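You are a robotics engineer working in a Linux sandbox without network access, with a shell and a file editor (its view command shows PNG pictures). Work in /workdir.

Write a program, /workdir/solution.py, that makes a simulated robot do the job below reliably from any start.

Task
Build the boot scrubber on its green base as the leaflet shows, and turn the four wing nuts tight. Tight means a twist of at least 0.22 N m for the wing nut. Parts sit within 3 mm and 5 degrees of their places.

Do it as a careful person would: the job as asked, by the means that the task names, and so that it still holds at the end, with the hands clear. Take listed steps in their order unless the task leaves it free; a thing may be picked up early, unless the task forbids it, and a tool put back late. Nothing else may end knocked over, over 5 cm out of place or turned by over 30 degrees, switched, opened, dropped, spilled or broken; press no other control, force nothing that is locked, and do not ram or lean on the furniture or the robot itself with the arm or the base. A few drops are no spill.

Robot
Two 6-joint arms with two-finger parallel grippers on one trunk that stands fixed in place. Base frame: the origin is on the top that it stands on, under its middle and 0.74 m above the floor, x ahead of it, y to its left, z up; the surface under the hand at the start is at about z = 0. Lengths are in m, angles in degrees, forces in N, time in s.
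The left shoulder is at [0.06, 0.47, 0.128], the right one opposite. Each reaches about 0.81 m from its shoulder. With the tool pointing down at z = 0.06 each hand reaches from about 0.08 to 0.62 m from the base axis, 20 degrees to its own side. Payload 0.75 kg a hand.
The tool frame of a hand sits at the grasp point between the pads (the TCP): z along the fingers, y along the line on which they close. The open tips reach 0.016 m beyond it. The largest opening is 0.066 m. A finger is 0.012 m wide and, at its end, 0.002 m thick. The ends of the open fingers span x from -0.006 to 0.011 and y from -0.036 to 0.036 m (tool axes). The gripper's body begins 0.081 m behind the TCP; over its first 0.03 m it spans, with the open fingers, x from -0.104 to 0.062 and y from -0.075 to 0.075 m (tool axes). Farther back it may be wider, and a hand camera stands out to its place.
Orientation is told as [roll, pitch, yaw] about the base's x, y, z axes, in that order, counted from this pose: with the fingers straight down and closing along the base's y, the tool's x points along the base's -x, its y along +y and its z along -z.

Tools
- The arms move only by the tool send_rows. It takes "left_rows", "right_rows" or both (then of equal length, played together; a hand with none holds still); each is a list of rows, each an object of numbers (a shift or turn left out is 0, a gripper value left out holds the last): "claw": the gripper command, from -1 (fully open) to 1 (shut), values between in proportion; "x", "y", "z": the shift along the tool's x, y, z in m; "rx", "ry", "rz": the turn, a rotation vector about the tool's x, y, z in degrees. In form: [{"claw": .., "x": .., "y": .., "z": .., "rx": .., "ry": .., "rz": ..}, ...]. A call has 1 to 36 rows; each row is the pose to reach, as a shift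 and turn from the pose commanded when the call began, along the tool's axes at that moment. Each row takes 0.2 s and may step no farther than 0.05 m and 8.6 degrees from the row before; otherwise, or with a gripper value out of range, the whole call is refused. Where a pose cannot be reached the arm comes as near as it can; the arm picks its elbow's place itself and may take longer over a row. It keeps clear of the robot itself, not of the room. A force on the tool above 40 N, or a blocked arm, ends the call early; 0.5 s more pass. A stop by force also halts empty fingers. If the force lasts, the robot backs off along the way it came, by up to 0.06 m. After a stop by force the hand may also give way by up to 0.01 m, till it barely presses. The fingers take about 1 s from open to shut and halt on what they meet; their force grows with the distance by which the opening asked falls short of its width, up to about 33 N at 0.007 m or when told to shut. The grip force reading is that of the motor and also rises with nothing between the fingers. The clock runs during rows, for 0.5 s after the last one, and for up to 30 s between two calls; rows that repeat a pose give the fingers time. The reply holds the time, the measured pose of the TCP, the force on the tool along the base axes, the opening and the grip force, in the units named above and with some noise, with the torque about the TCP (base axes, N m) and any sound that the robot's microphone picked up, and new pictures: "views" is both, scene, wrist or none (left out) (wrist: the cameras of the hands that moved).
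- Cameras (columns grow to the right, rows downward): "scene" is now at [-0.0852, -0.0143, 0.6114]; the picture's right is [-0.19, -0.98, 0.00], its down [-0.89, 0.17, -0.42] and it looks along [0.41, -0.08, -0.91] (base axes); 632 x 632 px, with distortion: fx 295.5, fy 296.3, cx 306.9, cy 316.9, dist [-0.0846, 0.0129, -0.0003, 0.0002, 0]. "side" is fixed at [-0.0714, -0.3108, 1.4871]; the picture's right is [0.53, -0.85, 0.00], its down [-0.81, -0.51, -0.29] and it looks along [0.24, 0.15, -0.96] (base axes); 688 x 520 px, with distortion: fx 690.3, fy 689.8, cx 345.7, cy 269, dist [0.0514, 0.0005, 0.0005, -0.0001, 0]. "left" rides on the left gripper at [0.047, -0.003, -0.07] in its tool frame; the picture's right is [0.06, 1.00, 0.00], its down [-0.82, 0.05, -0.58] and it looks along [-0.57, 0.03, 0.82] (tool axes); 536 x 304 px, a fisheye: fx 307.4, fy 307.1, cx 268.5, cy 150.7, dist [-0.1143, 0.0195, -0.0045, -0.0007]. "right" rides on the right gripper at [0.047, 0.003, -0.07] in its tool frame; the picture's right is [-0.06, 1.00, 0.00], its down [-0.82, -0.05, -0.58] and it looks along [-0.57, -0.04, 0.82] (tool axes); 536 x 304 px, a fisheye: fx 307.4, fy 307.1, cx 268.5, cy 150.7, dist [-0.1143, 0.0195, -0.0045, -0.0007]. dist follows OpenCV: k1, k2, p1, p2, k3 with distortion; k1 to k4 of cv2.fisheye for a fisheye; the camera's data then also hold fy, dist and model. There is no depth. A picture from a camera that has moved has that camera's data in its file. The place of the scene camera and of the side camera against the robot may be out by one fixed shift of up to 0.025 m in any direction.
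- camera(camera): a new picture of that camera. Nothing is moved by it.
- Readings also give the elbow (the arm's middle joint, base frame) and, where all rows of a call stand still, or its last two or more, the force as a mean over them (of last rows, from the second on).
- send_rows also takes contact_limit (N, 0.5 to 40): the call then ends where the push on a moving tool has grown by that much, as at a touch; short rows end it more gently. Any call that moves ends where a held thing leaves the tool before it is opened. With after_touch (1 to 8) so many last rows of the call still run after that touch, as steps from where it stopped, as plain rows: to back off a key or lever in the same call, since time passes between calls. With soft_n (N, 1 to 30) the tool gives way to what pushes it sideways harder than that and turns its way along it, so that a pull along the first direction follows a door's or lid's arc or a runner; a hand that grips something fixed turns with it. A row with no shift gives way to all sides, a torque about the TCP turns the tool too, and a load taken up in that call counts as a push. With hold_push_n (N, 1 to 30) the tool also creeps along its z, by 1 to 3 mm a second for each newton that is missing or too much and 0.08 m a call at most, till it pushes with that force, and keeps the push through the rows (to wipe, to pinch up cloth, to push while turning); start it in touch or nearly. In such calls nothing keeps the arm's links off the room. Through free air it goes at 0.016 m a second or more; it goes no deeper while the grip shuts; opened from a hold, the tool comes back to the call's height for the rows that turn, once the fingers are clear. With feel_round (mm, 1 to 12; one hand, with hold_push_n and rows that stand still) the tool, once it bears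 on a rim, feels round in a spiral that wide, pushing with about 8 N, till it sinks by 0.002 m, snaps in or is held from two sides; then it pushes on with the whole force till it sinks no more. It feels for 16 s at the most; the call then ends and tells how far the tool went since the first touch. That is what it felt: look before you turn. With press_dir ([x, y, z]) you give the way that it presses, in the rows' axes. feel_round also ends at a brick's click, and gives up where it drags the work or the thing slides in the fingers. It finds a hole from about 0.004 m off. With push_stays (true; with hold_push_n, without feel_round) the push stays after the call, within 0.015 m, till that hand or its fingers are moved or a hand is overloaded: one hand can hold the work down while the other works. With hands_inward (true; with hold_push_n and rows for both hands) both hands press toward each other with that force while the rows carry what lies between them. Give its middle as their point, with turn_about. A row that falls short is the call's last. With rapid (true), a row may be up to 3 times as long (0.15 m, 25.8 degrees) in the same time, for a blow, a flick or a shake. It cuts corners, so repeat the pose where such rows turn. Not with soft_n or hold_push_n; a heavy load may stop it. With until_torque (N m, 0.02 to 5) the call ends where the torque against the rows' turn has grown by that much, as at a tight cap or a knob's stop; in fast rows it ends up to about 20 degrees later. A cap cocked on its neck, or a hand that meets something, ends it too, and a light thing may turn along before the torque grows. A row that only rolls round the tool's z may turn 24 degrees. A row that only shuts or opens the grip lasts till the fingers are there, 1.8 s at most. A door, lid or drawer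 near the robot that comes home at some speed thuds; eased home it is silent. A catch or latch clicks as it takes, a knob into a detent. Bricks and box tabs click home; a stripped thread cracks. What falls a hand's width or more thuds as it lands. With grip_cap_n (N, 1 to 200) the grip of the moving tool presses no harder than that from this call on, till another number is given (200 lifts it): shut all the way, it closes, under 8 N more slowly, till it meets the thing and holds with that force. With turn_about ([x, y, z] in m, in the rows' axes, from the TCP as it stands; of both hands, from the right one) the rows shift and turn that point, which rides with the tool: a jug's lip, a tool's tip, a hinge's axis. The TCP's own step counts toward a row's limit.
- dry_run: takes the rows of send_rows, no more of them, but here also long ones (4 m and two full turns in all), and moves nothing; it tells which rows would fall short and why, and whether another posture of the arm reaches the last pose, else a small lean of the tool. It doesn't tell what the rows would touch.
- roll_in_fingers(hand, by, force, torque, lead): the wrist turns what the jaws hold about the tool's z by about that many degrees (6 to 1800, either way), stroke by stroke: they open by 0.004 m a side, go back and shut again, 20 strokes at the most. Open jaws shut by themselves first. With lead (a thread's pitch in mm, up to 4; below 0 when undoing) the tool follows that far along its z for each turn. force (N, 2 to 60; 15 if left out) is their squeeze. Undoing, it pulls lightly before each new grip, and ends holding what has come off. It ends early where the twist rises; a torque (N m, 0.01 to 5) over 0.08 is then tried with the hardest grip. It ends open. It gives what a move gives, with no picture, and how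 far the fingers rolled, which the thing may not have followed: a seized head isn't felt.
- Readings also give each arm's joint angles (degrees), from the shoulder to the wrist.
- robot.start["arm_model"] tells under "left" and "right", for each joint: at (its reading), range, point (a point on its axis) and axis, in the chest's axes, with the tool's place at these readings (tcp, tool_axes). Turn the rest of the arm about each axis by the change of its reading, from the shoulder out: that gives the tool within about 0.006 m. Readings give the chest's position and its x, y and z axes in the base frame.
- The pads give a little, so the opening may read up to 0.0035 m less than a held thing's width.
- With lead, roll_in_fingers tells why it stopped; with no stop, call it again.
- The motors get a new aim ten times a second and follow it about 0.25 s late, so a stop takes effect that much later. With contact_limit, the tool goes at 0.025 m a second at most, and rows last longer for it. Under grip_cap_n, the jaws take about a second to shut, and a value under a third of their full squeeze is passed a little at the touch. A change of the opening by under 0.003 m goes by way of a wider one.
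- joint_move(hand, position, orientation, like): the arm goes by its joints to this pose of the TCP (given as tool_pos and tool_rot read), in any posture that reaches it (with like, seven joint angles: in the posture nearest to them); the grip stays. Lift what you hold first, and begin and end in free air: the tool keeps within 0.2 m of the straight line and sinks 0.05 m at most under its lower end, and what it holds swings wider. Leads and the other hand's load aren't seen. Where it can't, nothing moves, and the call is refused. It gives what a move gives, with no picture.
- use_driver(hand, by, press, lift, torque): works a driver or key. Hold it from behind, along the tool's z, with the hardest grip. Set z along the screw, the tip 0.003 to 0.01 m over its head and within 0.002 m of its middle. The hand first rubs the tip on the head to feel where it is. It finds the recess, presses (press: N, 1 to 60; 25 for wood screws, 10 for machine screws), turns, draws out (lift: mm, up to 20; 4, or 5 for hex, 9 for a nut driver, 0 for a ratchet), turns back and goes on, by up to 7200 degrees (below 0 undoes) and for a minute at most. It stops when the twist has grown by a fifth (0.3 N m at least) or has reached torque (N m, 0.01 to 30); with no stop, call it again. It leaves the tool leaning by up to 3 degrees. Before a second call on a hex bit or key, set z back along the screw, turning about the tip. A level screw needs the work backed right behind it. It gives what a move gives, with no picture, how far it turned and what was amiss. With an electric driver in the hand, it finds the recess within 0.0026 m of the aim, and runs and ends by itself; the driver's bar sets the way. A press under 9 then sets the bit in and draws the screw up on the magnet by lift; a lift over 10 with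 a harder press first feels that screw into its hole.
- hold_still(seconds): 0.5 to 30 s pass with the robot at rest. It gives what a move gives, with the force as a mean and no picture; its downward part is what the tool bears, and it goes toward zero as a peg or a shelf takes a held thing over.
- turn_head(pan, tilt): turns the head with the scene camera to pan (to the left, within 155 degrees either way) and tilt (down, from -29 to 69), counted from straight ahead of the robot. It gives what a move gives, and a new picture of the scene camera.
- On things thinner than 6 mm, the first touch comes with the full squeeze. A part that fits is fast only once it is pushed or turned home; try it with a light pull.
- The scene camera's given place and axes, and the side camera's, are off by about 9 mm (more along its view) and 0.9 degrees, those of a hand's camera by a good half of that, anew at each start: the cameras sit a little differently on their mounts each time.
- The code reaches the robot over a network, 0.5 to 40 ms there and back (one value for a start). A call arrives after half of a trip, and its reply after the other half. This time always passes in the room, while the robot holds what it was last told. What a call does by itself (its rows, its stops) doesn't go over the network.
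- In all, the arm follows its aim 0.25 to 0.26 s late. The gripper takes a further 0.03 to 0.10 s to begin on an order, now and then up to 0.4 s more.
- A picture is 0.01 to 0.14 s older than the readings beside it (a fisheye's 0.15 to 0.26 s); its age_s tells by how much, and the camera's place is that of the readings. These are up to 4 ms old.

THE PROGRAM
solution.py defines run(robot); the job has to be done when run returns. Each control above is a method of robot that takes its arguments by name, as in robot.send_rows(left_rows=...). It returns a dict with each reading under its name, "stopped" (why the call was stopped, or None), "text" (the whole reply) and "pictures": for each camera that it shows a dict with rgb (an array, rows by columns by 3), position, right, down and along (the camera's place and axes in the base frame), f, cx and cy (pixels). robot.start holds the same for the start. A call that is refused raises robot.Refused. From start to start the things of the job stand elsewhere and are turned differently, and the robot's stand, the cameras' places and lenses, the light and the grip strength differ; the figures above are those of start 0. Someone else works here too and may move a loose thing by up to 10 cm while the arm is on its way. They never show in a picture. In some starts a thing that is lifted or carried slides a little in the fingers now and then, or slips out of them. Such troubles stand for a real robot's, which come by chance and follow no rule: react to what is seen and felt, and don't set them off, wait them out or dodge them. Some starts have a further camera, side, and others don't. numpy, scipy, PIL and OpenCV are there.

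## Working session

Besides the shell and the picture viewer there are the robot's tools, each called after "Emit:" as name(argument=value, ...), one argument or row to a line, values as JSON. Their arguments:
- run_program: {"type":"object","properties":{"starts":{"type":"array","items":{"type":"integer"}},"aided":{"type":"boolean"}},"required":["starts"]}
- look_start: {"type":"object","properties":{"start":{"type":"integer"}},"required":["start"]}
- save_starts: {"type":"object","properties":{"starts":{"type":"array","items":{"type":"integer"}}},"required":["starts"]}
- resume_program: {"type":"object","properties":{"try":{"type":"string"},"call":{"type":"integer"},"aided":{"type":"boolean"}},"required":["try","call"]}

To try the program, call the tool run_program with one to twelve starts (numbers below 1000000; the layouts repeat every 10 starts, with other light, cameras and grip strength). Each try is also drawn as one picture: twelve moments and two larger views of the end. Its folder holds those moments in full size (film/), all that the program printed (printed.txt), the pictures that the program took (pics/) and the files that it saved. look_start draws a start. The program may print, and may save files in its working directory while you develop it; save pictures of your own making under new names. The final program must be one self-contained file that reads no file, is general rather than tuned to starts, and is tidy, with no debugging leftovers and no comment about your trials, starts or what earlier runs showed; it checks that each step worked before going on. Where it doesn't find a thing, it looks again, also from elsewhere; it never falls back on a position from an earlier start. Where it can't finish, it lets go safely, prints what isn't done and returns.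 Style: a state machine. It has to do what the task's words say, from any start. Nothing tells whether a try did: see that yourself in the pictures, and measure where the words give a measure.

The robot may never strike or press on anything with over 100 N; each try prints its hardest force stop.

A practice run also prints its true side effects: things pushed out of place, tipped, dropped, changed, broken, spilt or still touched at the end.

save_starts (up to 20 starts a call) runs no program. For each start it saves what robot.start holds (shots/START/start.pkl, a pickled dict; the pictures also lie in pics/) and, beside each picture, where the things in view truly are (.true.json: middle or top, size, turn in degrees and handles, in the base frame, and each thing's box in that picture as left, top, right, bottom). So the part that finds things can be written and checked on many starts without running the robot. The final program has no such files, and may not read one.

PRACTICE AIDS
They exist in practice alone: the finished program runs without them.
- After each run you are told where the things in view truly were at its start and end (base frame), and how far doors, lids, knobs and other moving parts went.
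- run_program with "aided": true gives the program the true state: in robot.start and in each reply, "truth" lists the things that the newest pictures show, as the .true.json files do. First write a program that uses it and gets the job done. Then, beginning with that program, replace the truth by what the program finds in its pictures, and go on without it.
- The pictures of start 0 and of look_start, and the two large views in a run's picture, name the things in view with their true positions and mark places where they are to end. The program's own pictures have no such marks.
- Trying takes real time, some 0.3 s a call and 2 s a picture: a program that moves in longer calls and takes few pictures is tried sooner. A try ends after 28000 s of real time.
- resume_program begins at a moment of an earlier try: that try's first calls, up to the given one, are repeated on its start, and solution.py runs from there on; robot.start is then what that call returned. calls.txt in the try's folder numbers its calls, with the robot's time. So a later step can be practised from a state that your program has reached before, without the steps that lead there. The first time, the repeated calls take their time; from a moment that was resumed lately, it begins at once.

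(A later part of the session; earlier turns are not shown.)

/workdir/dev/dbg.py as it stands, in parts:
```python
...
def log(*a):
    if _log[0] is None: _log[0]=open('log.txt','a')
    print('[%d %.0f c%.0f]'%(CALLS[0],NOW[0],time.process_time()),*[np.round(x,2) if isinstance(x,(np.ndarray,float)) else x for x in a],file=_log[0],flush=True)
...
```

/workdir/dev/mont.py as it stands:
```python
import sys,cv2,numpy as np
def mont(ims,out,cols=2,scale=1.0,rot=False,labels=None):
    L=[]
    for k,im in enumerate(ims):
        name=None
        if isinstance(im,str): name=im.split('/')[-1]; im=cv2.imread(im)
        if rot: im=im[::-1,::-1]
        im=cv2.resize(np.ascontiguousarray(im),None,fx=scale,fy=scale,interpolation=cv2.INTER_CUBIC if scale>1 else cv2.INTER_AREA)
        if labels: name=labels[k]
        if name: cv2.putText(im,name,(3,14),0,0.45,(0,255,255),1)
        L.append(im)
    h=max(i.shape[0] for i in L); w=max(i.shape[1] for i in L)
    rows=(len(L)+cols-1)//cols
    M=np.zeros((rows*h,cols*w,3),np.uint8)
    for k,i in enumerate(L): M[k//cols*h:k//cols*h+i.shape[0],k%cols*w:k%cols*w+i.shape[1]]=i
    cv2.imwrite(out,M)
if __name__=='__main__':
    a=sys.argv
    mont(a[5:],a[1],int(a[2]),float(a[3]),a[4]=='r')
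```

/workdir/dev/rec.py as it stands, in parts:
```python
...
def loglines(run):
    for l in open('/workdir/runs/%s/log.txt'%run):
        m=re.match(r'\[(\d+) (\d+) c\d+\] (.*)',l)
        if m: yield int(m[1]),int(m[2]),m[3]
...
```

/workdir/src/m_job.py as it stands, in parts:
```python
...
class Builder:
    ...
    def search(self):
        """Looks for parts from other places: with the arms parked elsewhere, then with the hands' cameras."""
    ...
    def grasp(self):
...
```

View /workdir/v/a.png

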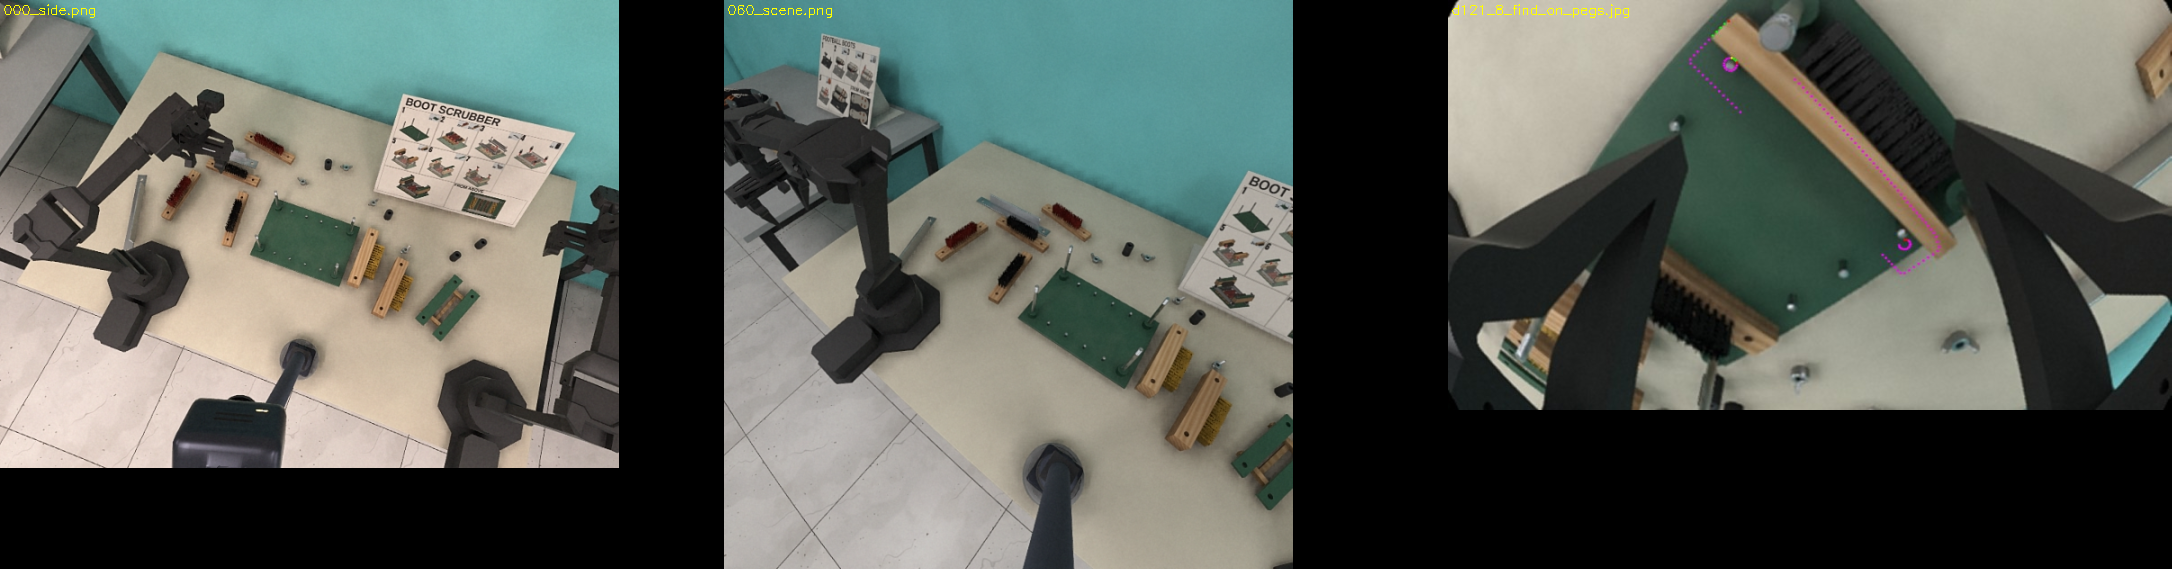

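```bash
cd /workdir; cat > dev/t41.py <<'E'
from rec import *
for d in sorted(glob.glob('/workdir/runs/02*_start*')):
    run=os.path.basename(d)
    if not os.path.exists(d+'/log.txt'): continue
    L=list(loglines(run)); state=None; grasp=None; n=0; out=[]
    for i,(c,t,s) in enumerate(L):
        if s.startswith('== '):
            state=s.split()[1]
            if state=='grasp': what=s; 
        if state=='grasp' and ' 0.0 -> ' in s: grasp=(c,t); n+=1
        if ('left the tool' in s and state not in('verify','run_down','recover','choose') and not (state=='lay_down' and any('open' in x[2] for x in L[i-3:i])) ) or 'has slipped' in s:
            out.append('   pick %d %s state %s dt %.0f call %d | %s'%(n,what[9:75],state,t-grasp[1],c,s[-45:]))
        if 'slid too far' in s: out.append('   pick %d slid too far %s'%(n,what[9:40]))
    print(run,n,'picks'); print(*out,sep='\n',end='\n' if out else '')
E
cd dev; python3 t41.py
```

```text
020_start30 36 picks
020_start31 1 picks
020_start33 4 picks
   pick 4 left red sole brush seat 0 tilt 0 at [283. 594.  -0.] 141 to [311. state bring dt 4 call 162 | he tool; the commanded pose is now the  {} []
020_start34 25 picks
020_start35 28 picks
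   pick 14 right side brush seat None tilt 26 at [ 301. -129.    1.] 178 to [ state grasp dt 3 call 548 |  the tool; the commanded pose is now th {} []
   pick 14 right side brush seat None tilt 26 at [ 301. -129.    1.] 178 to [ state grasp dt 3 call 548 | sp Setback('the side brush has slipped out') 
020_start36 5 picks
020_start38 0 picks
020_start39 26 picks
021_start41 6 picks
021_start42 11 picks
021_start46 7 picks
021_start48 7 picks
022_start50 0 picks
022_start51 25 picks
   pick 4 left red sole brush seat 0 tilt 0 at [165. 351.   0.] 8 to [267.   state grasp dt 3 call 163 | the tool; the commanded pose is now the {} []
   pick 4 left red sole brush seat 0 tilt 0 at [165. 351.   0.] 8 to [267.   state grasp dt 3 call 163 | etback('the red sole brush has slipped out') 
   pick 15 left side brush seat 1 tilt 0 at [101.  -2.  -1.] -90 to [265. 213 state grasp dt 3 call 527 | the tool; the commanded pose is now the {} []
   pick 15 left side brush seat 1 tilt 0 at [101.  -2.  -1.] -90 to [265. 213 state grasp dt 3 call 527 | sp Setback('the side brush has slipped out') 
022_start52 21 picks
022_start53 23 picks
022_start54 19 picks
022_start55 22 picks
022_start56 25 picks
   pick 5 slid too far left scraper bar seat 1 tilt 8 
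   pick 9 slid too far right spacer tube seat 2 tilt 1
   pick 11 slid too far right spacer tube seat 2 tilt 1
022_start57 5 picks
022_start58 7 picks
   pick 3 right black sole brush seat 1 tilt 0 at [139.   0.   1.] 90 to [31 state bring dt 10 call 116 | commanded pose is now th {'heard': 'thud'} []
022_start59 22 picks
```

```bash
cd /workdir; f=runs/022_start56/log.txt; for N in $(grep -n SETBACK $f | cut -d: -f1); do sed -n "$((N-3)),$((N))p" $f | cut -c1-220; done; grep -E "held" $f | grep -v fit | awk -F'in hand' '{print $2}' | tr -d '[]' | awk '{if ($1*$1+$3*$3>16 || $5*$5>16) print}' | uniq | head -30 | tr '\n' ';'; echo;  f=runs/022_start53/log.txt; for N in $(grep -n SETBACK $f | cut -d: -f1); do sed -n "$((N-6)),$((N+3))p" $f | cut -c1-220; echo; done
```

```text
[284 520 c23]    fit d284_6_measure_held.jpg 154/168 | -0.5 0.0 0.0 -0.1 -0.1 -0.1
[284 520 c23]    fit d284_7_measure_held.jpg 45/65 88/141 13/20 153/168 | -0.1 -0.0 -0.2 0.1 -0.0 -0.0 | 0.2 0.3 0.6 0.1 -0.4 0.1 | -0.0 -0.0 -0.0 -0.0 0.0 -0.0
[284 520 c23]   held 0.64 True from target [  0.5   5.9 108.7   1.3  -0.1  -0.3] in hand [-33.5  -0.3  -4.1   0.1 -21.6   0.1]
[284 520 c23] SETBACK align Setback('the scraper bar has slid too far in the fingers') 
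[435 856 c33]    fit d435_9_measure_held.jpg 141/149 | -0.4 0.1 0.5 -0.1 -0.1 -0.1
[435 856 c33]    fit d435_0_measure_held.jpg 63/73 19/23 47/57 142/149 | 0.5 -0.3 -0.1 0.0 -0.0 0.1 | 0.3 0.0 -1.4 0.1 -1.6 -0.0 | 0.0 -0.0 0.0 -0.0 0.0 -0.0
[435 856 c33]   held 0.83 True from target [ -0.6  -0.7 114.1   2.3  -1.4  -0.5] in hand [ 1.   0.6 -1.  -1.2  2.3  0. ]
[435 856 c33] SETBACK align Setback('the spacer tube has slid too far in the fingers') 
[500 1004 c36]    fit d500_4_measure_held.jpg 124/133 | -0.5 0.5 0.3 -0.2 -0.1 -0.1
[500 1004 c37]    fit d500_5_measure_held.jpg 60/71 20/24 50/58 125/133 | 0.5 -0.1 0.1 0.0 -0.0 0.1 | -0.3 0.0 -0.4 0.2 1.8 -0.0 | 0.0 0.0 -0.0 -0.0 0.0 -0.0
[500 1004 c37]   held 0.81 True from target [ -2.8  -1.4 114.7   2.6  -1.7  -0.3] in hand [ 0.2  0.1 -1.8 -1.4  2.7  0. ]
[500 1004 c37] SETBACK align Setback('the spacer tube has slid too far in the fingers') 
 -4.  -0.3 -4.4  0.3  0.2  0.1; -9.1 -0.4 -4.5  0.2  0.3  0.1; -12.9  -0.1  -5.2   0.7   0.1   0. ; -16.8  -0.2  -5.4   0.6  -0.1   0.1; -20.2  -0.2  -4.6   0.5   0.    0.1; -24.7  -0.3  -4.9   0.3   0.    0.1; -26.3  -0.3  -4.9   0.2  -3.4   0.1; -29.6  -0.3  -5.    0.1  -6.4   0.1; -30.8  -0.3  -4.6   0.2  -7.6   0. ; -34.2  -0.3  -4.4   0.3  -7.5   0. ; -38.2  -0.3  -4.4   0.2  -7.6   0. ; -42.   -0.2  -4.8   0.3  -9.9  -0. ; -44.9  -0.3  -5.1   0.3 -12.6  -0.1; -44.7  -0.3  -4.8   0.2 -14.3  -0.1; -30.1  -0.2  -4.5   0.3 -14.3  -0. ; -33.5  -0.3  -4.4   0.2 -14.4   0. ; -35.2  -0.3  -4.4   0.2 -17.7   0.1; -38.1  -0.3  -4.2   0.3 -20.8   0. ; -33.5  -0.3  -4.1   0.1 -21.6   0.1; -1.   0.2 -0.3 -0.   4.2 -2.1; -0.2 -0.  -0.1 -0.1  6.4 -5.5; -1.8  0.  -2.7 -0.   5.8 -1.2; -2.4 -0.  -3.  -0.1  6.7 -1.4; -1.3  0.  -1.6  0.1  8.1 -0.6;
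[336 672 c25] == verify
[337 677 c25]      glide r z 175.6 err [ 0.7 -0.3 -0.6  0.1 -0.1 -0.1] F [-3.4, -8.1, -3.0] o 26.2 
[339 677 c25]    fit d339_9_verify.jpg 7/13 22/23 120/132 71/82 | 0.1 -0.2 0.4 -0.2 0.3 0.0 | 0.2 0.3 0.4 -0.1 0.2 -0.1 | 0.4 -0.1 -0.2 0.0 0.1 0.1
[339 677 c25] == count_in
[339 677 c25] == choose
[339 677 c25] == inspect left spacer tube seat 3 tilt 16 at [501.  20.   0.] 0 to [380. 260.]
[339 677 c25] SETBACK inspect Setback('the right arm cannot get out of the way') 
[339 677 c25] == recover
[340 678 c25]      open r 34.2 -> 34.2
[340 678 c25] == choose

[591 1204 c40]    fit d591_7_measure_held.jpg 120/137 59/74 8/13 0/17 9/12 17/17 | 0.9 -1.1 0.1 -0.0 0.1 0.0 | -0.0 0.0 0.0 -0.3 0.1 -0.0 | 0.1 -0.0 -0.0 -0.0 0.0 0.0
[591 1204 c40]   held 0.83 True from target [ 0.1  0.9  1.3  0.5 -0.1  0.1] in hand [-1.5 -0.1 -0.9 -0.3 -0.1 -0.1]
[592 1206 c40]      open r 32.0 -> 33.9
[592 1206 c40] == verify
[593 1208 c40]      glide r z 164.3 err [-1.   0.1 -3.4 -0.1  0.3 -0.1] F [-3.9, -8.0, -3.5] o 33.9 
[595 1208 c40]    fit d595_8_verify.jpg 0/115 16/89 1/12 0/73 0/12 1/17 | -0.9 0.2 0.1 -0.0 0.3 0.2 | -0.1 0.1 0.1 -0.0 -0.0 0.0 | 0.1 -0.0 0.1 -0.0 0.0 0.0
[595 1208 c40] SETBACK verify Setback('the cover strip is not seen in its seat') 
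[595 1208 c40] == recover
[596 1209 c40]      open r 41.9 -> 41.9
[596 1209 c40] == look_at_seat

[1006 2225 c60] == search
[1013 2248 c60] stock 
[1013 2248 c60] == choose
[1013 2248 c60] == search
[1015 2253 c60] == choose
[1015 2253 c60] == search
[1015 2253 c60] SETBACK search Setback('no wing nut is found that can be taken') 
[1015 2253 c60] == recover
[1015 2253 c60] == choose
[1021 2272 c61] stock win(651,-8)
```

```bash
cd /workdir; f=runs/022_start56/log.txt; awk -F'[][ ]' '$2>=215 && $2<=284' $f | grep -E "==|held|pegs|FEEL" | cut -c1-230 | head -24; f=runs/022_start53/log.txt;  awk -F'[][ ]' '$2>=596 && $2<=606' $f | cut -c1-200 | head -20; cd runs; python3 ../dev/mont.py /workdir/v/a.png 1 0.9 6 022_start53/d595_8_verify.jpg 022_start56/d284_7_measure_held.jpg
```

```text
[215 431 c17]    fit d215_0_measure_held.jpg 152/166 | -0.8 -0.1 0.1 -0.1 -0.2 -0.1
[215 431 c18]    fit d215_1_measure_held.jpg 59/83 118/122 13/17 151/166 | 0.1 0.3 -0.3 0.1 -0.0 0.0 | 0.2 0.4 0.8 0.3 -0.1 0.2 | -0.0 -0.1 -0.0 -0.0 0.0 -0.0
[215 431 c18]   held 0.85 True from target [ -1.2  -3.7 151.1  -0.    0.5  -0.3] in hand [-4.  -0.3 -4.4  0.3  0.2  0.1]
[219 436 c18]    fit d219_2_measure_held.jpg 149/165 | -0.8 0.1 -0.1 -0.1 -0.2 -0.1
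[219 436 c18]    fit d219_3_measure_held.jpg 58/82 124/144 16/17 149/165 | -0.0 0.2 -0.3 0.1 -0.0 0.0 | -1.0 0.4 0.7 0.2 -0.1 0.1 | -0.0 -0.0 -0.1 -0.0 0.0 -0.0
[219 436 c18]   held 0.79 True from target [  1.7  -4.6 109.7  -0.1  -0.4  -0. ] in hand [-9.1 -0.4 -4.5  0.2  0.3  0.1]
[219 436 c18] == insert
[225 443 c18]    fit d225_4_measure_held.jpg 151/166 | -0.6 0.1 0.0 -0.1 -0.1 -0.1
[225 443 c18]    fit d225_5_measure_held.jpg 40/79 118/143 14/15 150/164 | -0.3 -0.1 0.3 0.1 -0.0 0.0 | -3.8 0.4 -1.1 0.7 0.2 0.1 | 0.0 0.0 -0.1 -0.0 -0.0 -0.0
[225 443 c18]   held 0.70 True from target [ 1.1 -4.4 99.6 -0.2  0.1 -0. ] in hand [-12.9  -0.1  -5.2   0.7   0.1   0. ]
[225 443 c18]   on_pegs False
[226 451 c18]   FEEL (np.float64(0.09399999999999999), 0.003)
[229 454 c18]    fit d229_6_measure_held.jpg 148/165 | -0.8 0.2 -0.0 -0.1 -0.1 -0.1
[229 454 c19]    fit d229_7_measure_held.jpg 43/80 113/142 14/14 147/164 | -0.3 -0.1 0.2 0.1 -0.0 0.0 | -3.9 0.4 -0.8 0.6 0.2 0.2 | -0.0 0.0 -0.1 -0.0 0.0 -0.0
[229 454 c19]   held 0.69 True from target [ 1.2 -4.3 99.7 -0.1 -0.7 -0.1] in hand [-16.8  -0.2  -5.4   0.6  -0.1   0.1]
[229 454 c19]   on_pegs False
[230 456 c19] == align
[232 456 c19]    fit d232_8_measure_held.jpg 151/167 | -0.7 0.0 0.1 -0.1 -0.1 -0.1
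[232 456 c19]    fit d232_9_measure_held.jpg 52/79 119/146 12/14 150/165 | -0.1 0.1 0.1 0.1 -0.0 0.0 | -1.5 0.4 0.3 0.5 -0.1 0.2 | -0.0 -0.0 -0.1 -0.0 0.0 -0.0
[232 456 c19]   held 0.75 True from target [  0.3  -4.  111.7   0.1  -0.2  -0.1] in hand [-20.2  -0.2  -4.6   0.5   0.    0.1]
[236 458 c19]    fit d236_0_measure_held.jpg 149/167 | -0.6 0.1 0.0 -0.1 -0.1 -0.1
[236 458 c19]    fit d236_1_measure_held.jpg 51/78 116/142 11/11 149/165 | 0.0 0.2 -0.1 0.1 -0.0 0.0 | -0.4 0.4 0.7 0.2 -0.0 0.1 | -0.0 -0.0 -0.1 -0.0 0.0 -0.0
[236 458 c19]   held 0.75 True from target [  0.7  -4.1 109.    0.2   0.   -0. ] in hand [-24.7  -0.3  -4.9   0.3   0.    0.1]
[236 458 c19] == insert
[596 1209 c40]      open r 41.9 -> 41.9
[596 1209 c40] == look_at_seat
[600 1224 c40]   go_and_see r True
[601 1224 c40]    fit d601_9_find_on_pegs.jpg 40/47 | 0.2 -0.5 0.2 0.0 0.1 -0.0
[601 1224 c40]    fit d601_0_find_on_pegs.jpg 152/167 | 0.4 0.5 -0.6 -1.2 0.2 -0.2
[601 1224 c40]    fit d601_1_find_on_pegs.jpg 152/166 | 0.5 0.5 -2.6 -1.1 -0.4 -0.2
[601 1224 c40]    fit d601_2_find_on_pegs.jpg 39/177 | 0.2 0.0 -2.5 -0.1 -0.7 -0.0
[601 1224 c40] == count_in
[601 1224 c40] == choose
[606 1242 c41] stock cov(183,-248) win(379,-227) win(507,-75) win(491,-323)
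[606 1242 c41] == inspect right cover strip seat None tilt 0 at [ 183. -248.    0.] 10 to [140.   0.]
```

View /workdir/v/a.png

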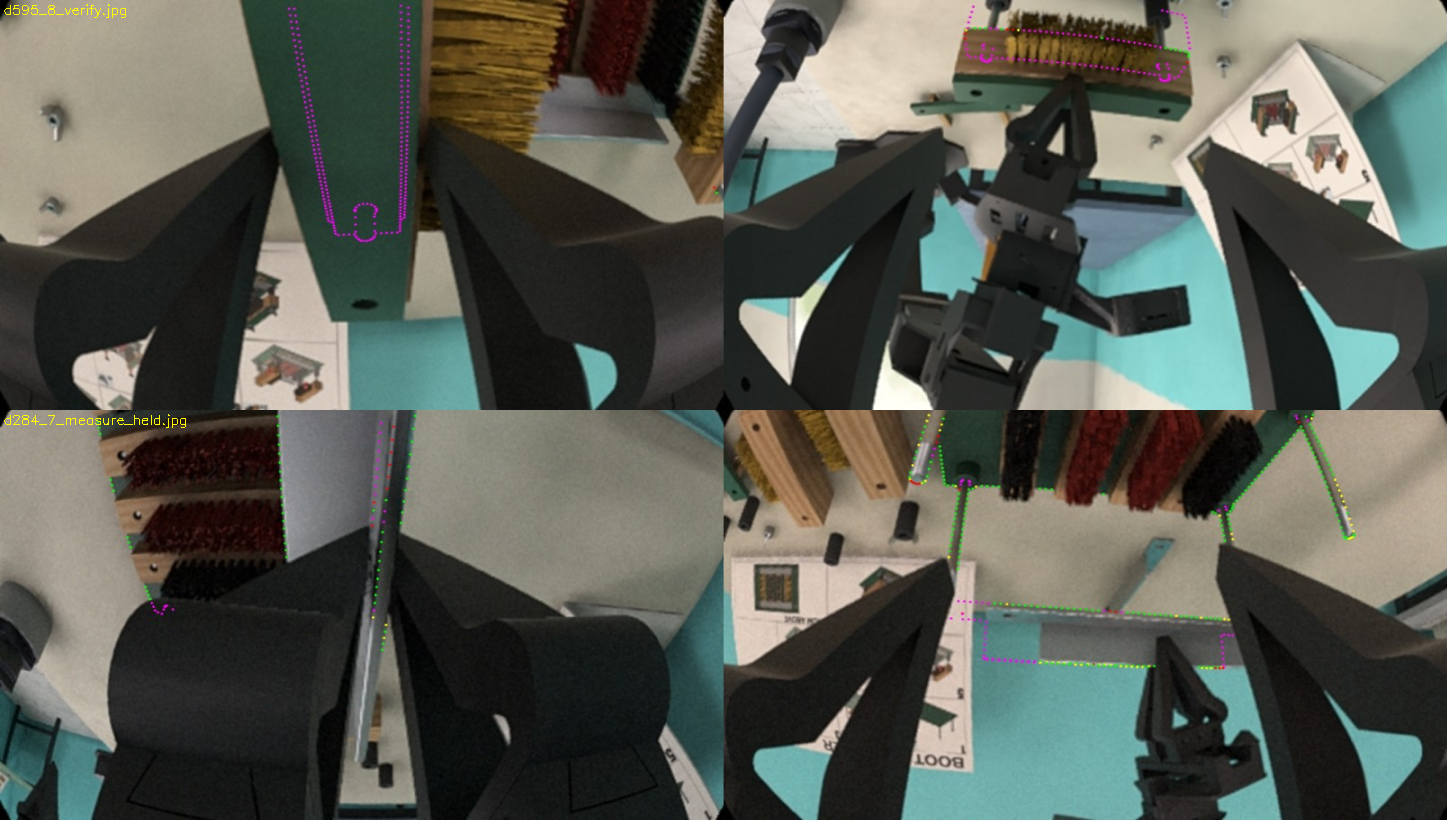

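```bash
cd /workdir/runs; python3 ../dev/mont.py /workdir/v/a.png 1 1.0 6 022_start56/d215_1_measure_held.jpg 022_start56/d219_3_measure_held.jpg; awk -F'[][ ]' '$2>=195 && $2<=215' 022_start56/log.txt | cut -c1-180
```

```text
[200 388 c16] stock sid(292,-36) sid(332,-128) cov(307,-296) cov(307,-236) scr(575,442) scr(627,248) spa(421,-239) spa(452,-324) spa(515,-142) spa(458,-30) win(491,-252) win(631,38
[200 388 c16] == inspect left scraper bar seat 0 tilt 0 at [576. 442.   0.] 103 to [248. 149.]
[201 396 c16]   go_and_see l True
[202 396 c17]    fit d202_7_try_posture.jpg 196/339 | -0.1 0.5 1.0 -0.1 0.1 0.3
[202 396 c17]    fit d202_8_try_posture.jpg 189/300 | -2.7 4.2 -4.1 0.2 -0.0 -0.4
[202 396 c17]   pinpoint True [576.6 450.7  -4.1] -75.3
[202 396 c17] == grasp left scraper bar seat 1 tilt 8 at [577. 451.  -4.] -75 to [384. 149.]
[204 401 c17]    fit d204_9_still_there.jpg 63/150 | -2.0 -0.6 0.0 0.0 -0.0 -0.1
[204 401 c17]   still_there True
[205 403 c17]      glide l z 65.6 err [ 0.4 -0.7 -0.3  0.  -0.1 -0.3] F [8.4, -0.3, -0.7] o 21.3 
[206 406 c17]      glide l z 31.0 err [ 0.  -0.3 -1.1  0.  -0.  -0.2] F [-0.7, -0.5, 0.9] o 21.3 
[207 407 c17]      glide l z 26.0 err [-0.  -0.7  0.8 -0.  -0.1 -0.1] F [0.6, 0.2, 2.2] o 21.3 
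[208 409 c17]      open l 0.0 -> 3.3
[209 411 c17]      glide l z 91.2 err [ 0.4 -0.6  1.9  0.1 -0.5  0.5] F [2.9, -0.3, -2.9] o 3.3 
[209 411 c17] == bring
[213 431 c17]   go_and_see r True
[213 431 c17] == align
[215 431 c17]    fit d215_0_measure_held.jpg 152/166 | -0.8 -0.1 0.1 -0.1 -0.2 -0.1
[215 431 c18]    fit d215_1_measure_held.jpg 59/83 118/122 13/17 151/166 | 0.1 0.3 -0.3 0.1 -0.0 0.0 | 0.2 0.4 0.8 0.3 -0.1 0.2 | -0.0 -0.1 -0.0 -0.0 0.0 -0.0
[215 431 c18]   held 0.85 True from target [ -1.2  -3.7 151.1  -0.    0.5  -0.3] in hand [-4.  -0.3 -4.4  0.3  0.2  0.1]
```

View /workdir/v/a.png

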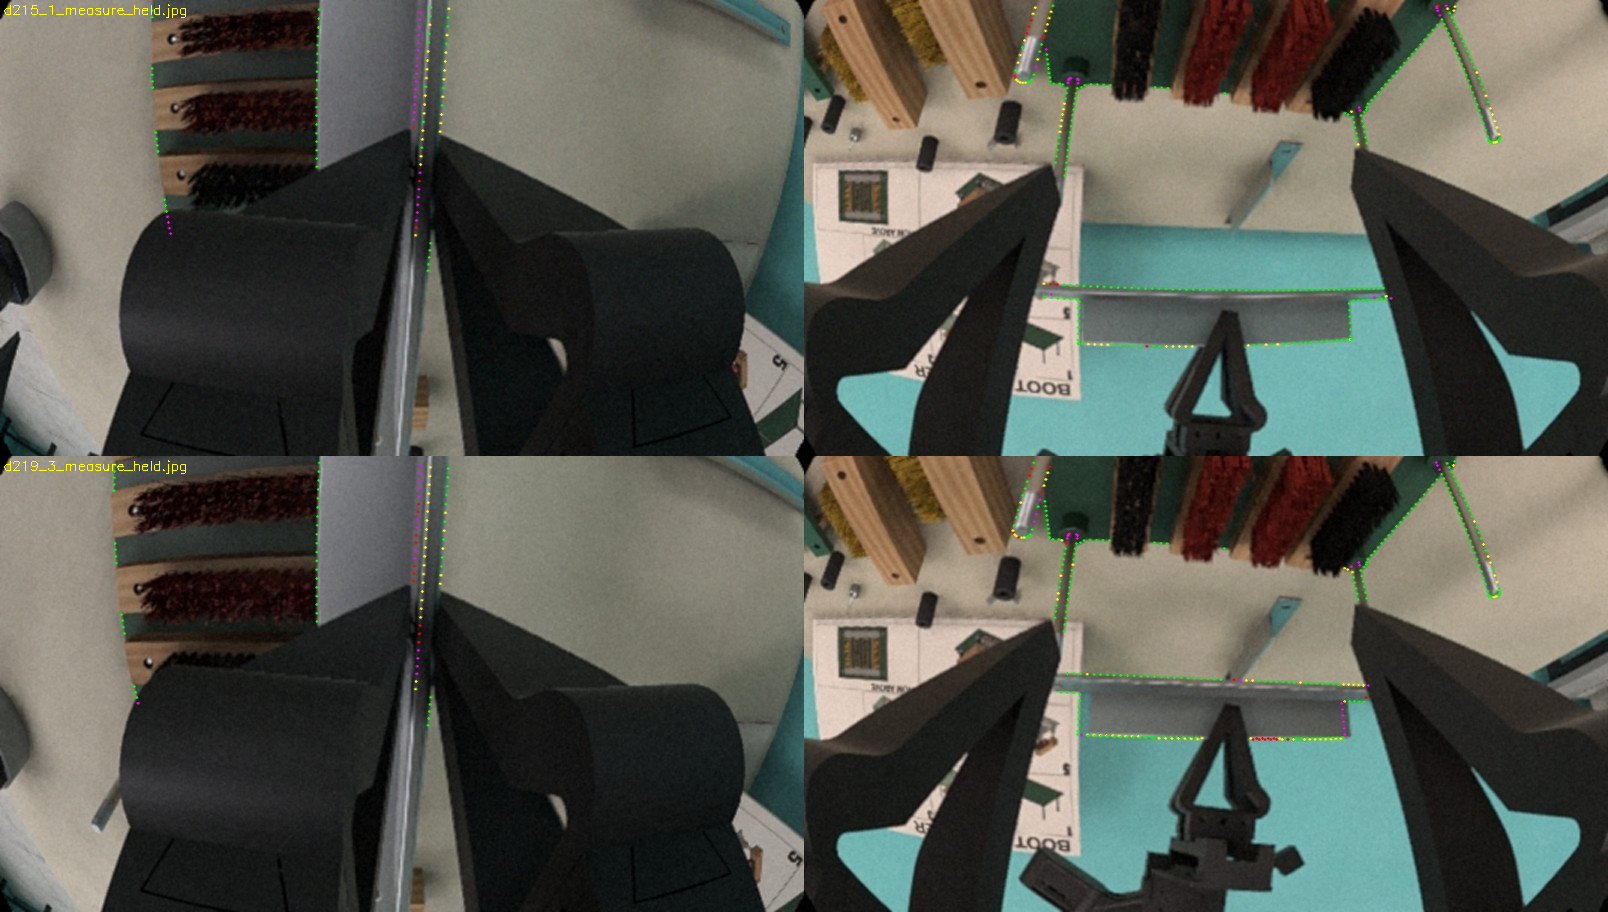

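```bash
cd /workdir
cat src/a_head.py | sed -n 1,84p; cat src/c_solids.py; cat dev/lib.py | head -40
```

```text
"""Builds the boot scrubber on its green base with two soft arms and three cameras."""

import contextlib
import functools
import itertools

import cv2
import numpy as np
from scipy import ndimage
from scipy.optimize import least_squares
from scipy.spatial import ConvexHull
from scipy.spatial.transform import Rotation

MM = 0.001
DEG = np.pi / 180
X, Y, Z = np.eye(3)


# ---------------------------------------------------------------- poses (4 x 4 matrices)

def pose(position=(0, 0, 0), rotation=None):
    result = np.eye(4)
    result[:3, 3] = position
    if rotation is not None:
        result[:3, :3] = rotation
    return result


def turn(vector):
    """Rotation matrix of a rotation vector."""
    return cv2.Rodrigues(np.asarray(vector, float))[0]


def turn_vector(rotation):
    return Rotation.from_matrix(rotation[:3, :3]).as_rotvec()


def flat_pose(x, y, z, yaw):
    return pose((x, y, z), turn(Z * yaw))


def inverse(frame):
    return pose(-frame[:3, :3].T @ frame[:3, 3], frame[:3, :3].T)


def carry(frame, points):
    return np.asarray(points, float) @ frame[:3, :3].T + frame[:3, 3]


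def nudged(frame, step):
    """The pose shifted by step[:3] and turned about its own origin by step[3:], in outer axes."""
    return pose(frame[:3, 3] + step[:3], turn(step[3:]) @ frame[:3, :3])


def gap(frame, other):
    """The step that nudges `other` into `frame`."""
    return np.r_[frame[:3, 3] - other[:3, 3], turn_vector(frame[:3, :3] @ other[:3, :3].T)]


def raised(frame, height):
    return pose(Z * height) @ frame


def yaw_of(frame):
    return np.arctan2(frame[1, 0], frame[0, 0])


def flattened(frame):
    """The upright pose on the table below a pose."""
    return flat_pose(*frame[:2, 3], 0, yaw_of(frame))


def wrap(angle, period=2 * np.pi):
    return (angle + period / 2) % period - period / 2


def norm(vectors):
    return np.linalg.norm(vectors, axis=-1)


def unit(vectors):
    return vectors / np.maximum(norm(vectors), 1e-12)[..., None]


# ---------------------------------------------------------------- shapes

TABLE, GREEN, WOOD, BLACK, RED, YELLOW, HOLE, CLUTTER, PAPER, STEEL, BLADE, RIDGE = range(12)
COLOURS = np.array([(200, 190, 160), (55, 100, 68), (200, 152, 105), (38, 38, 38), (105, 30, 24),
                    (165, 125, 30), (12, 9, 6), (0, 0, 0), (215, 205, 190)] + [(150, 160, 160)] * 3, np.float32)


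class Solid:
    """A convex piece of one material. Only `sharp` pieces have an outline worth fitting."""

    def __init__(self, corners, material, sharp=True):
        self.corners, self.material, self.sharp = np.asarray(corners, float), material, sharp
        hull = ConvexHull(self.corners)
        _, first, face = np.unique(hull.equations.round(5) + 0.0, axis=0, return_index=True,
                                   return_inverse=True)
        self.planes = hull.equations[first]
        edges = [(*np.delete(hull.simplices[i], k), face[i], face[j])
                 for i, neighbours in enumerate(hull.neighbors) for k, j in enumerate(neighbours)
                 if i < j and face[i] != face[j]]
        edges = np.array(edges)
        self.ends, self.faces = self.corners[edges[:, :2]], self.planes[edges[:, 2:]]
        self.middle = (self.corners.min(0) + self.corners.max(0)) / 2
        self.radius = norm(self.corners - self.middle).max()
        self.wire = np.unique(self.edge_points(max(10 * MM, self.radius / 20)).round(6), axis=0)

    def distance(self, points):
        """A lower bound of each point's distance from the piece; below zero inside it."""
        return (points @ self.planes[:, :3].T + self.planes[:, 3]).max(-1)

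    def edge_points(self, spacing):
        counts = np.ceil(norm(self.ends[:, 1] - self.ends[:, 0]) / spacing).astype(int) + 1
        return np.concatenate([np.linspace(a, b, count) for (a, b), count in zip(self.ends, counts)])

    def entry(self, eye, rays):
        """How far each unit ray from the eye runs before it enters (inf if it misses)."""
        depth = np.full(len(rays), np.inf)
        offset = self.middle - eye
        near = np.flatnonzero(offset @ offset - np.maximum(rays @ offset, 0) ** 2 < self.radius ** 2)
        if len(near):
            slope = rays[near] @ self.planes[:, :3].T + 1e-12
            reach = -(self.planes[:, :3] @ eye + self.planes[:, 3]) / slope
            enter = np.where(slope < 0, reach, 0).max(1)
            leave = np.where(slope > 0, reach, np.inf).min(1)
            depth[near] = np.where(enter < leave, enter, np.inf)
        return depth


def box(xs, ys, zs, material, sharp=True):
    return Solid(np.array(list(itertools.product(xs, ys, zs))) * MM, material, sharp)


def lathe(x, y, profile, material, sides=16, sharp=True):
    """An upright round piece; the profile lists (radius, height) in mm."""
    angles = np.arange(sides) * 2 * np.pi / sides
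    swell = 2 / (1 + np.cos(np.pi / sides))
    return Solid(np.array([(x + swell * r * np.cos(a), y + swell * r * np.sin(a), z)
                           for r, z in profile for a in angles]) * MM, material, sharp)


def plate(outline, ys, material, sharp=True):
    """A piece with the same (x, z) outline between two y, in mm."""
    return Solid(np.array([(x, y, z) for x, z in outline for y in ys]) * MM, material, sharp)


def mouth(x, y, z, radius, material=HOLE):
    """The opening of a hole in a top face."""
    return lathe(x, y, [(radius, z - 0.05), (radius, z + 0.05)], material)


class Body:
    def __init__(self, solids, frame):
        self.solids, self.frame = solids, frame

    def outline(self, eye):
        """Ends, inner point and material of the edges that bound each piece as seen from the eye."""
        local = np.r_[carry(inverse(self.frame), eye), 1]
        ends, inner, material = [np.zeros((0, 2, 3))], [np.zeros((0, 3))], [np.zeros(0, int)]
        for solid in self.solids:
            if solid.sharp:
                front = solid.faces @ local > 0
                ends.append(solid.ends[front[:, 0] != front[:, 1]])
                inner.append(np.tile(solid.middle, (len(ends[-1]), 1)))
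                material.append(np.full(len(ends[-1]), solid.material))
        return np.concatenate(ends), np.concatenate(inner), np.concatenate(material)

    def corners(self):
        return carry(self.frame, np.concatenate([solid.corners for solid in self.solids]))


class Crowd:
    """Bodies that stand still, made ready for asking how near others come to them."""

    def __init__(self, bodies):
        self.pieces = [(solid, inverse(body.frame), carry(body.frame, solid.wire))
                       for body in bodies for solid in body.solids if solid.material not in (HOLE, RIDGE)]
        self.lows = np.array([wire.min(0) for _, _, wire in self.pieces]).reshape(-1, 3)
        self.highs = np.array([wire.max(0) for _, _, wire in self.pieces]).reshape(-1, 3)

    def clearance(self, bodies, enough=0.03):
        """The least distance of the bodies from the crowd, or `enough` if it is more."""
        for solid, back, wire in Crowd(bodies).pieces:
            apart = np.maximum(self.lows - wire.max(0), wire.min(0) - self.highs).max(1)
            for i in np.flatnonzero(apart < max(enough, 0)):
                other, other_back, other_wire = self.pieces[i]
                enough = min(enough, other.distance(carry(other_back, wire)).min(),
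                             solid.distance(carry(back, other_wire)).min())
        return enough


def cast(bodies, eye, rays):
    """Distance to and material of the first thing that each ray meets."""
    depth, material = np.full(len(rays), np.inf), np.full(len(rays), TABLE)
    for body in bodies:
        local_eye, local_rays = carry(inverse(body.frame), eye), rays @ body.frame[:3, :3]
        for solid in body.solids:
            entry = solid.entry(local_eye, local_rays)
            closer = entry < depth
            depth[closer], material[closer] = entry[closer], solid.material
    return depth, material


import glob,pickle,os,sys,json,time
SRC='/workdir/src'
def source(upto='z'):
    return ''.join(open(f).read() for f in sorted(glob.glob(SRC+'/[a-z]_*.py')) if os.path.basename(f)[0]<=upto)
for _f in sorted(glob.glob(SRC+'/[a-z]_*.py')): exec(compile(open(_f).read(),_f,'exec'))
np.set_printoptions(precision=3,suppress=True,linewidth=170)
from mont import mont
def draw(view,bodies,scene,scale=2,reach=2,crop=None,gamma=1.0):
    im=np.clip((view.rgb[...,::-1]/255)**gamma*255,0,255).astype(np.uint8)
    im=cv2.resize(im,None,fx=scale,fy=scale,interpolation=cv2.INTER_CUBIC)
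    for b in bodies:
        e=Edges(view,b,scene)
        if not len(e.points): continue
        off,tr=e.search(reach)
        for p,o,t in zip(e.pixels,off,tr):
            c=(0,255,0) if t>0.25 and abs(o)<0.5 else (0,255,255) if t>0.25 and abs(o)<1 else (0,0,255) if t>0.25 else (255,0,255)
            q=(p+0.5)*scale-0.5
            cv2.circle(im,(int(q[0]*8),int(q[1]*8)),8,c,-1,cv2.LINE_AA,3)
    if crop is not None:
        x0,y0,x1,y1=[max(0,int(c*scale)) for c in crop]; im=im[y0:y1,x0:x1]
    return im
R0=np.diag([-1.,1,-1])
def tool(r,side): return pose(r[side+'_tool_pos'],Rotation.from_euler('xyz',r[side+'_tool_rot'],degrees=True).as_matrix()@R0)
PAL=np.array([(200,200,200),(0,160,0),(60,140,220),(0,0,0),(0,0,255),(0,255,255),(80,80,80),(255,0,255),(255,255,255),(255,120,0),(255,120,0),(255,120,0)],np.uint8)
def pics_of(run):
    """my call counter -> picture file"""
    d='/workdir/runs/'+run; files=sorted((f for f in glob.glob(d+'/pics/*.png') if not os.path.basename(f).startswith('000')),key=lambda f:int(os.path.basename(f).split('_')[0]))
    calls=[int(l.split()[0]) for l in open(d+'/calls.txt') if l.split()[-1] in('camera','turn_head')]
    return dict(zip(calls,files)),len(calls),len(files)
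def load_pic(f):
    p=json.load(open(f[:-4]+'.json')); p['rgb']=cv2.imread(f)[...,::-1]; return p
```

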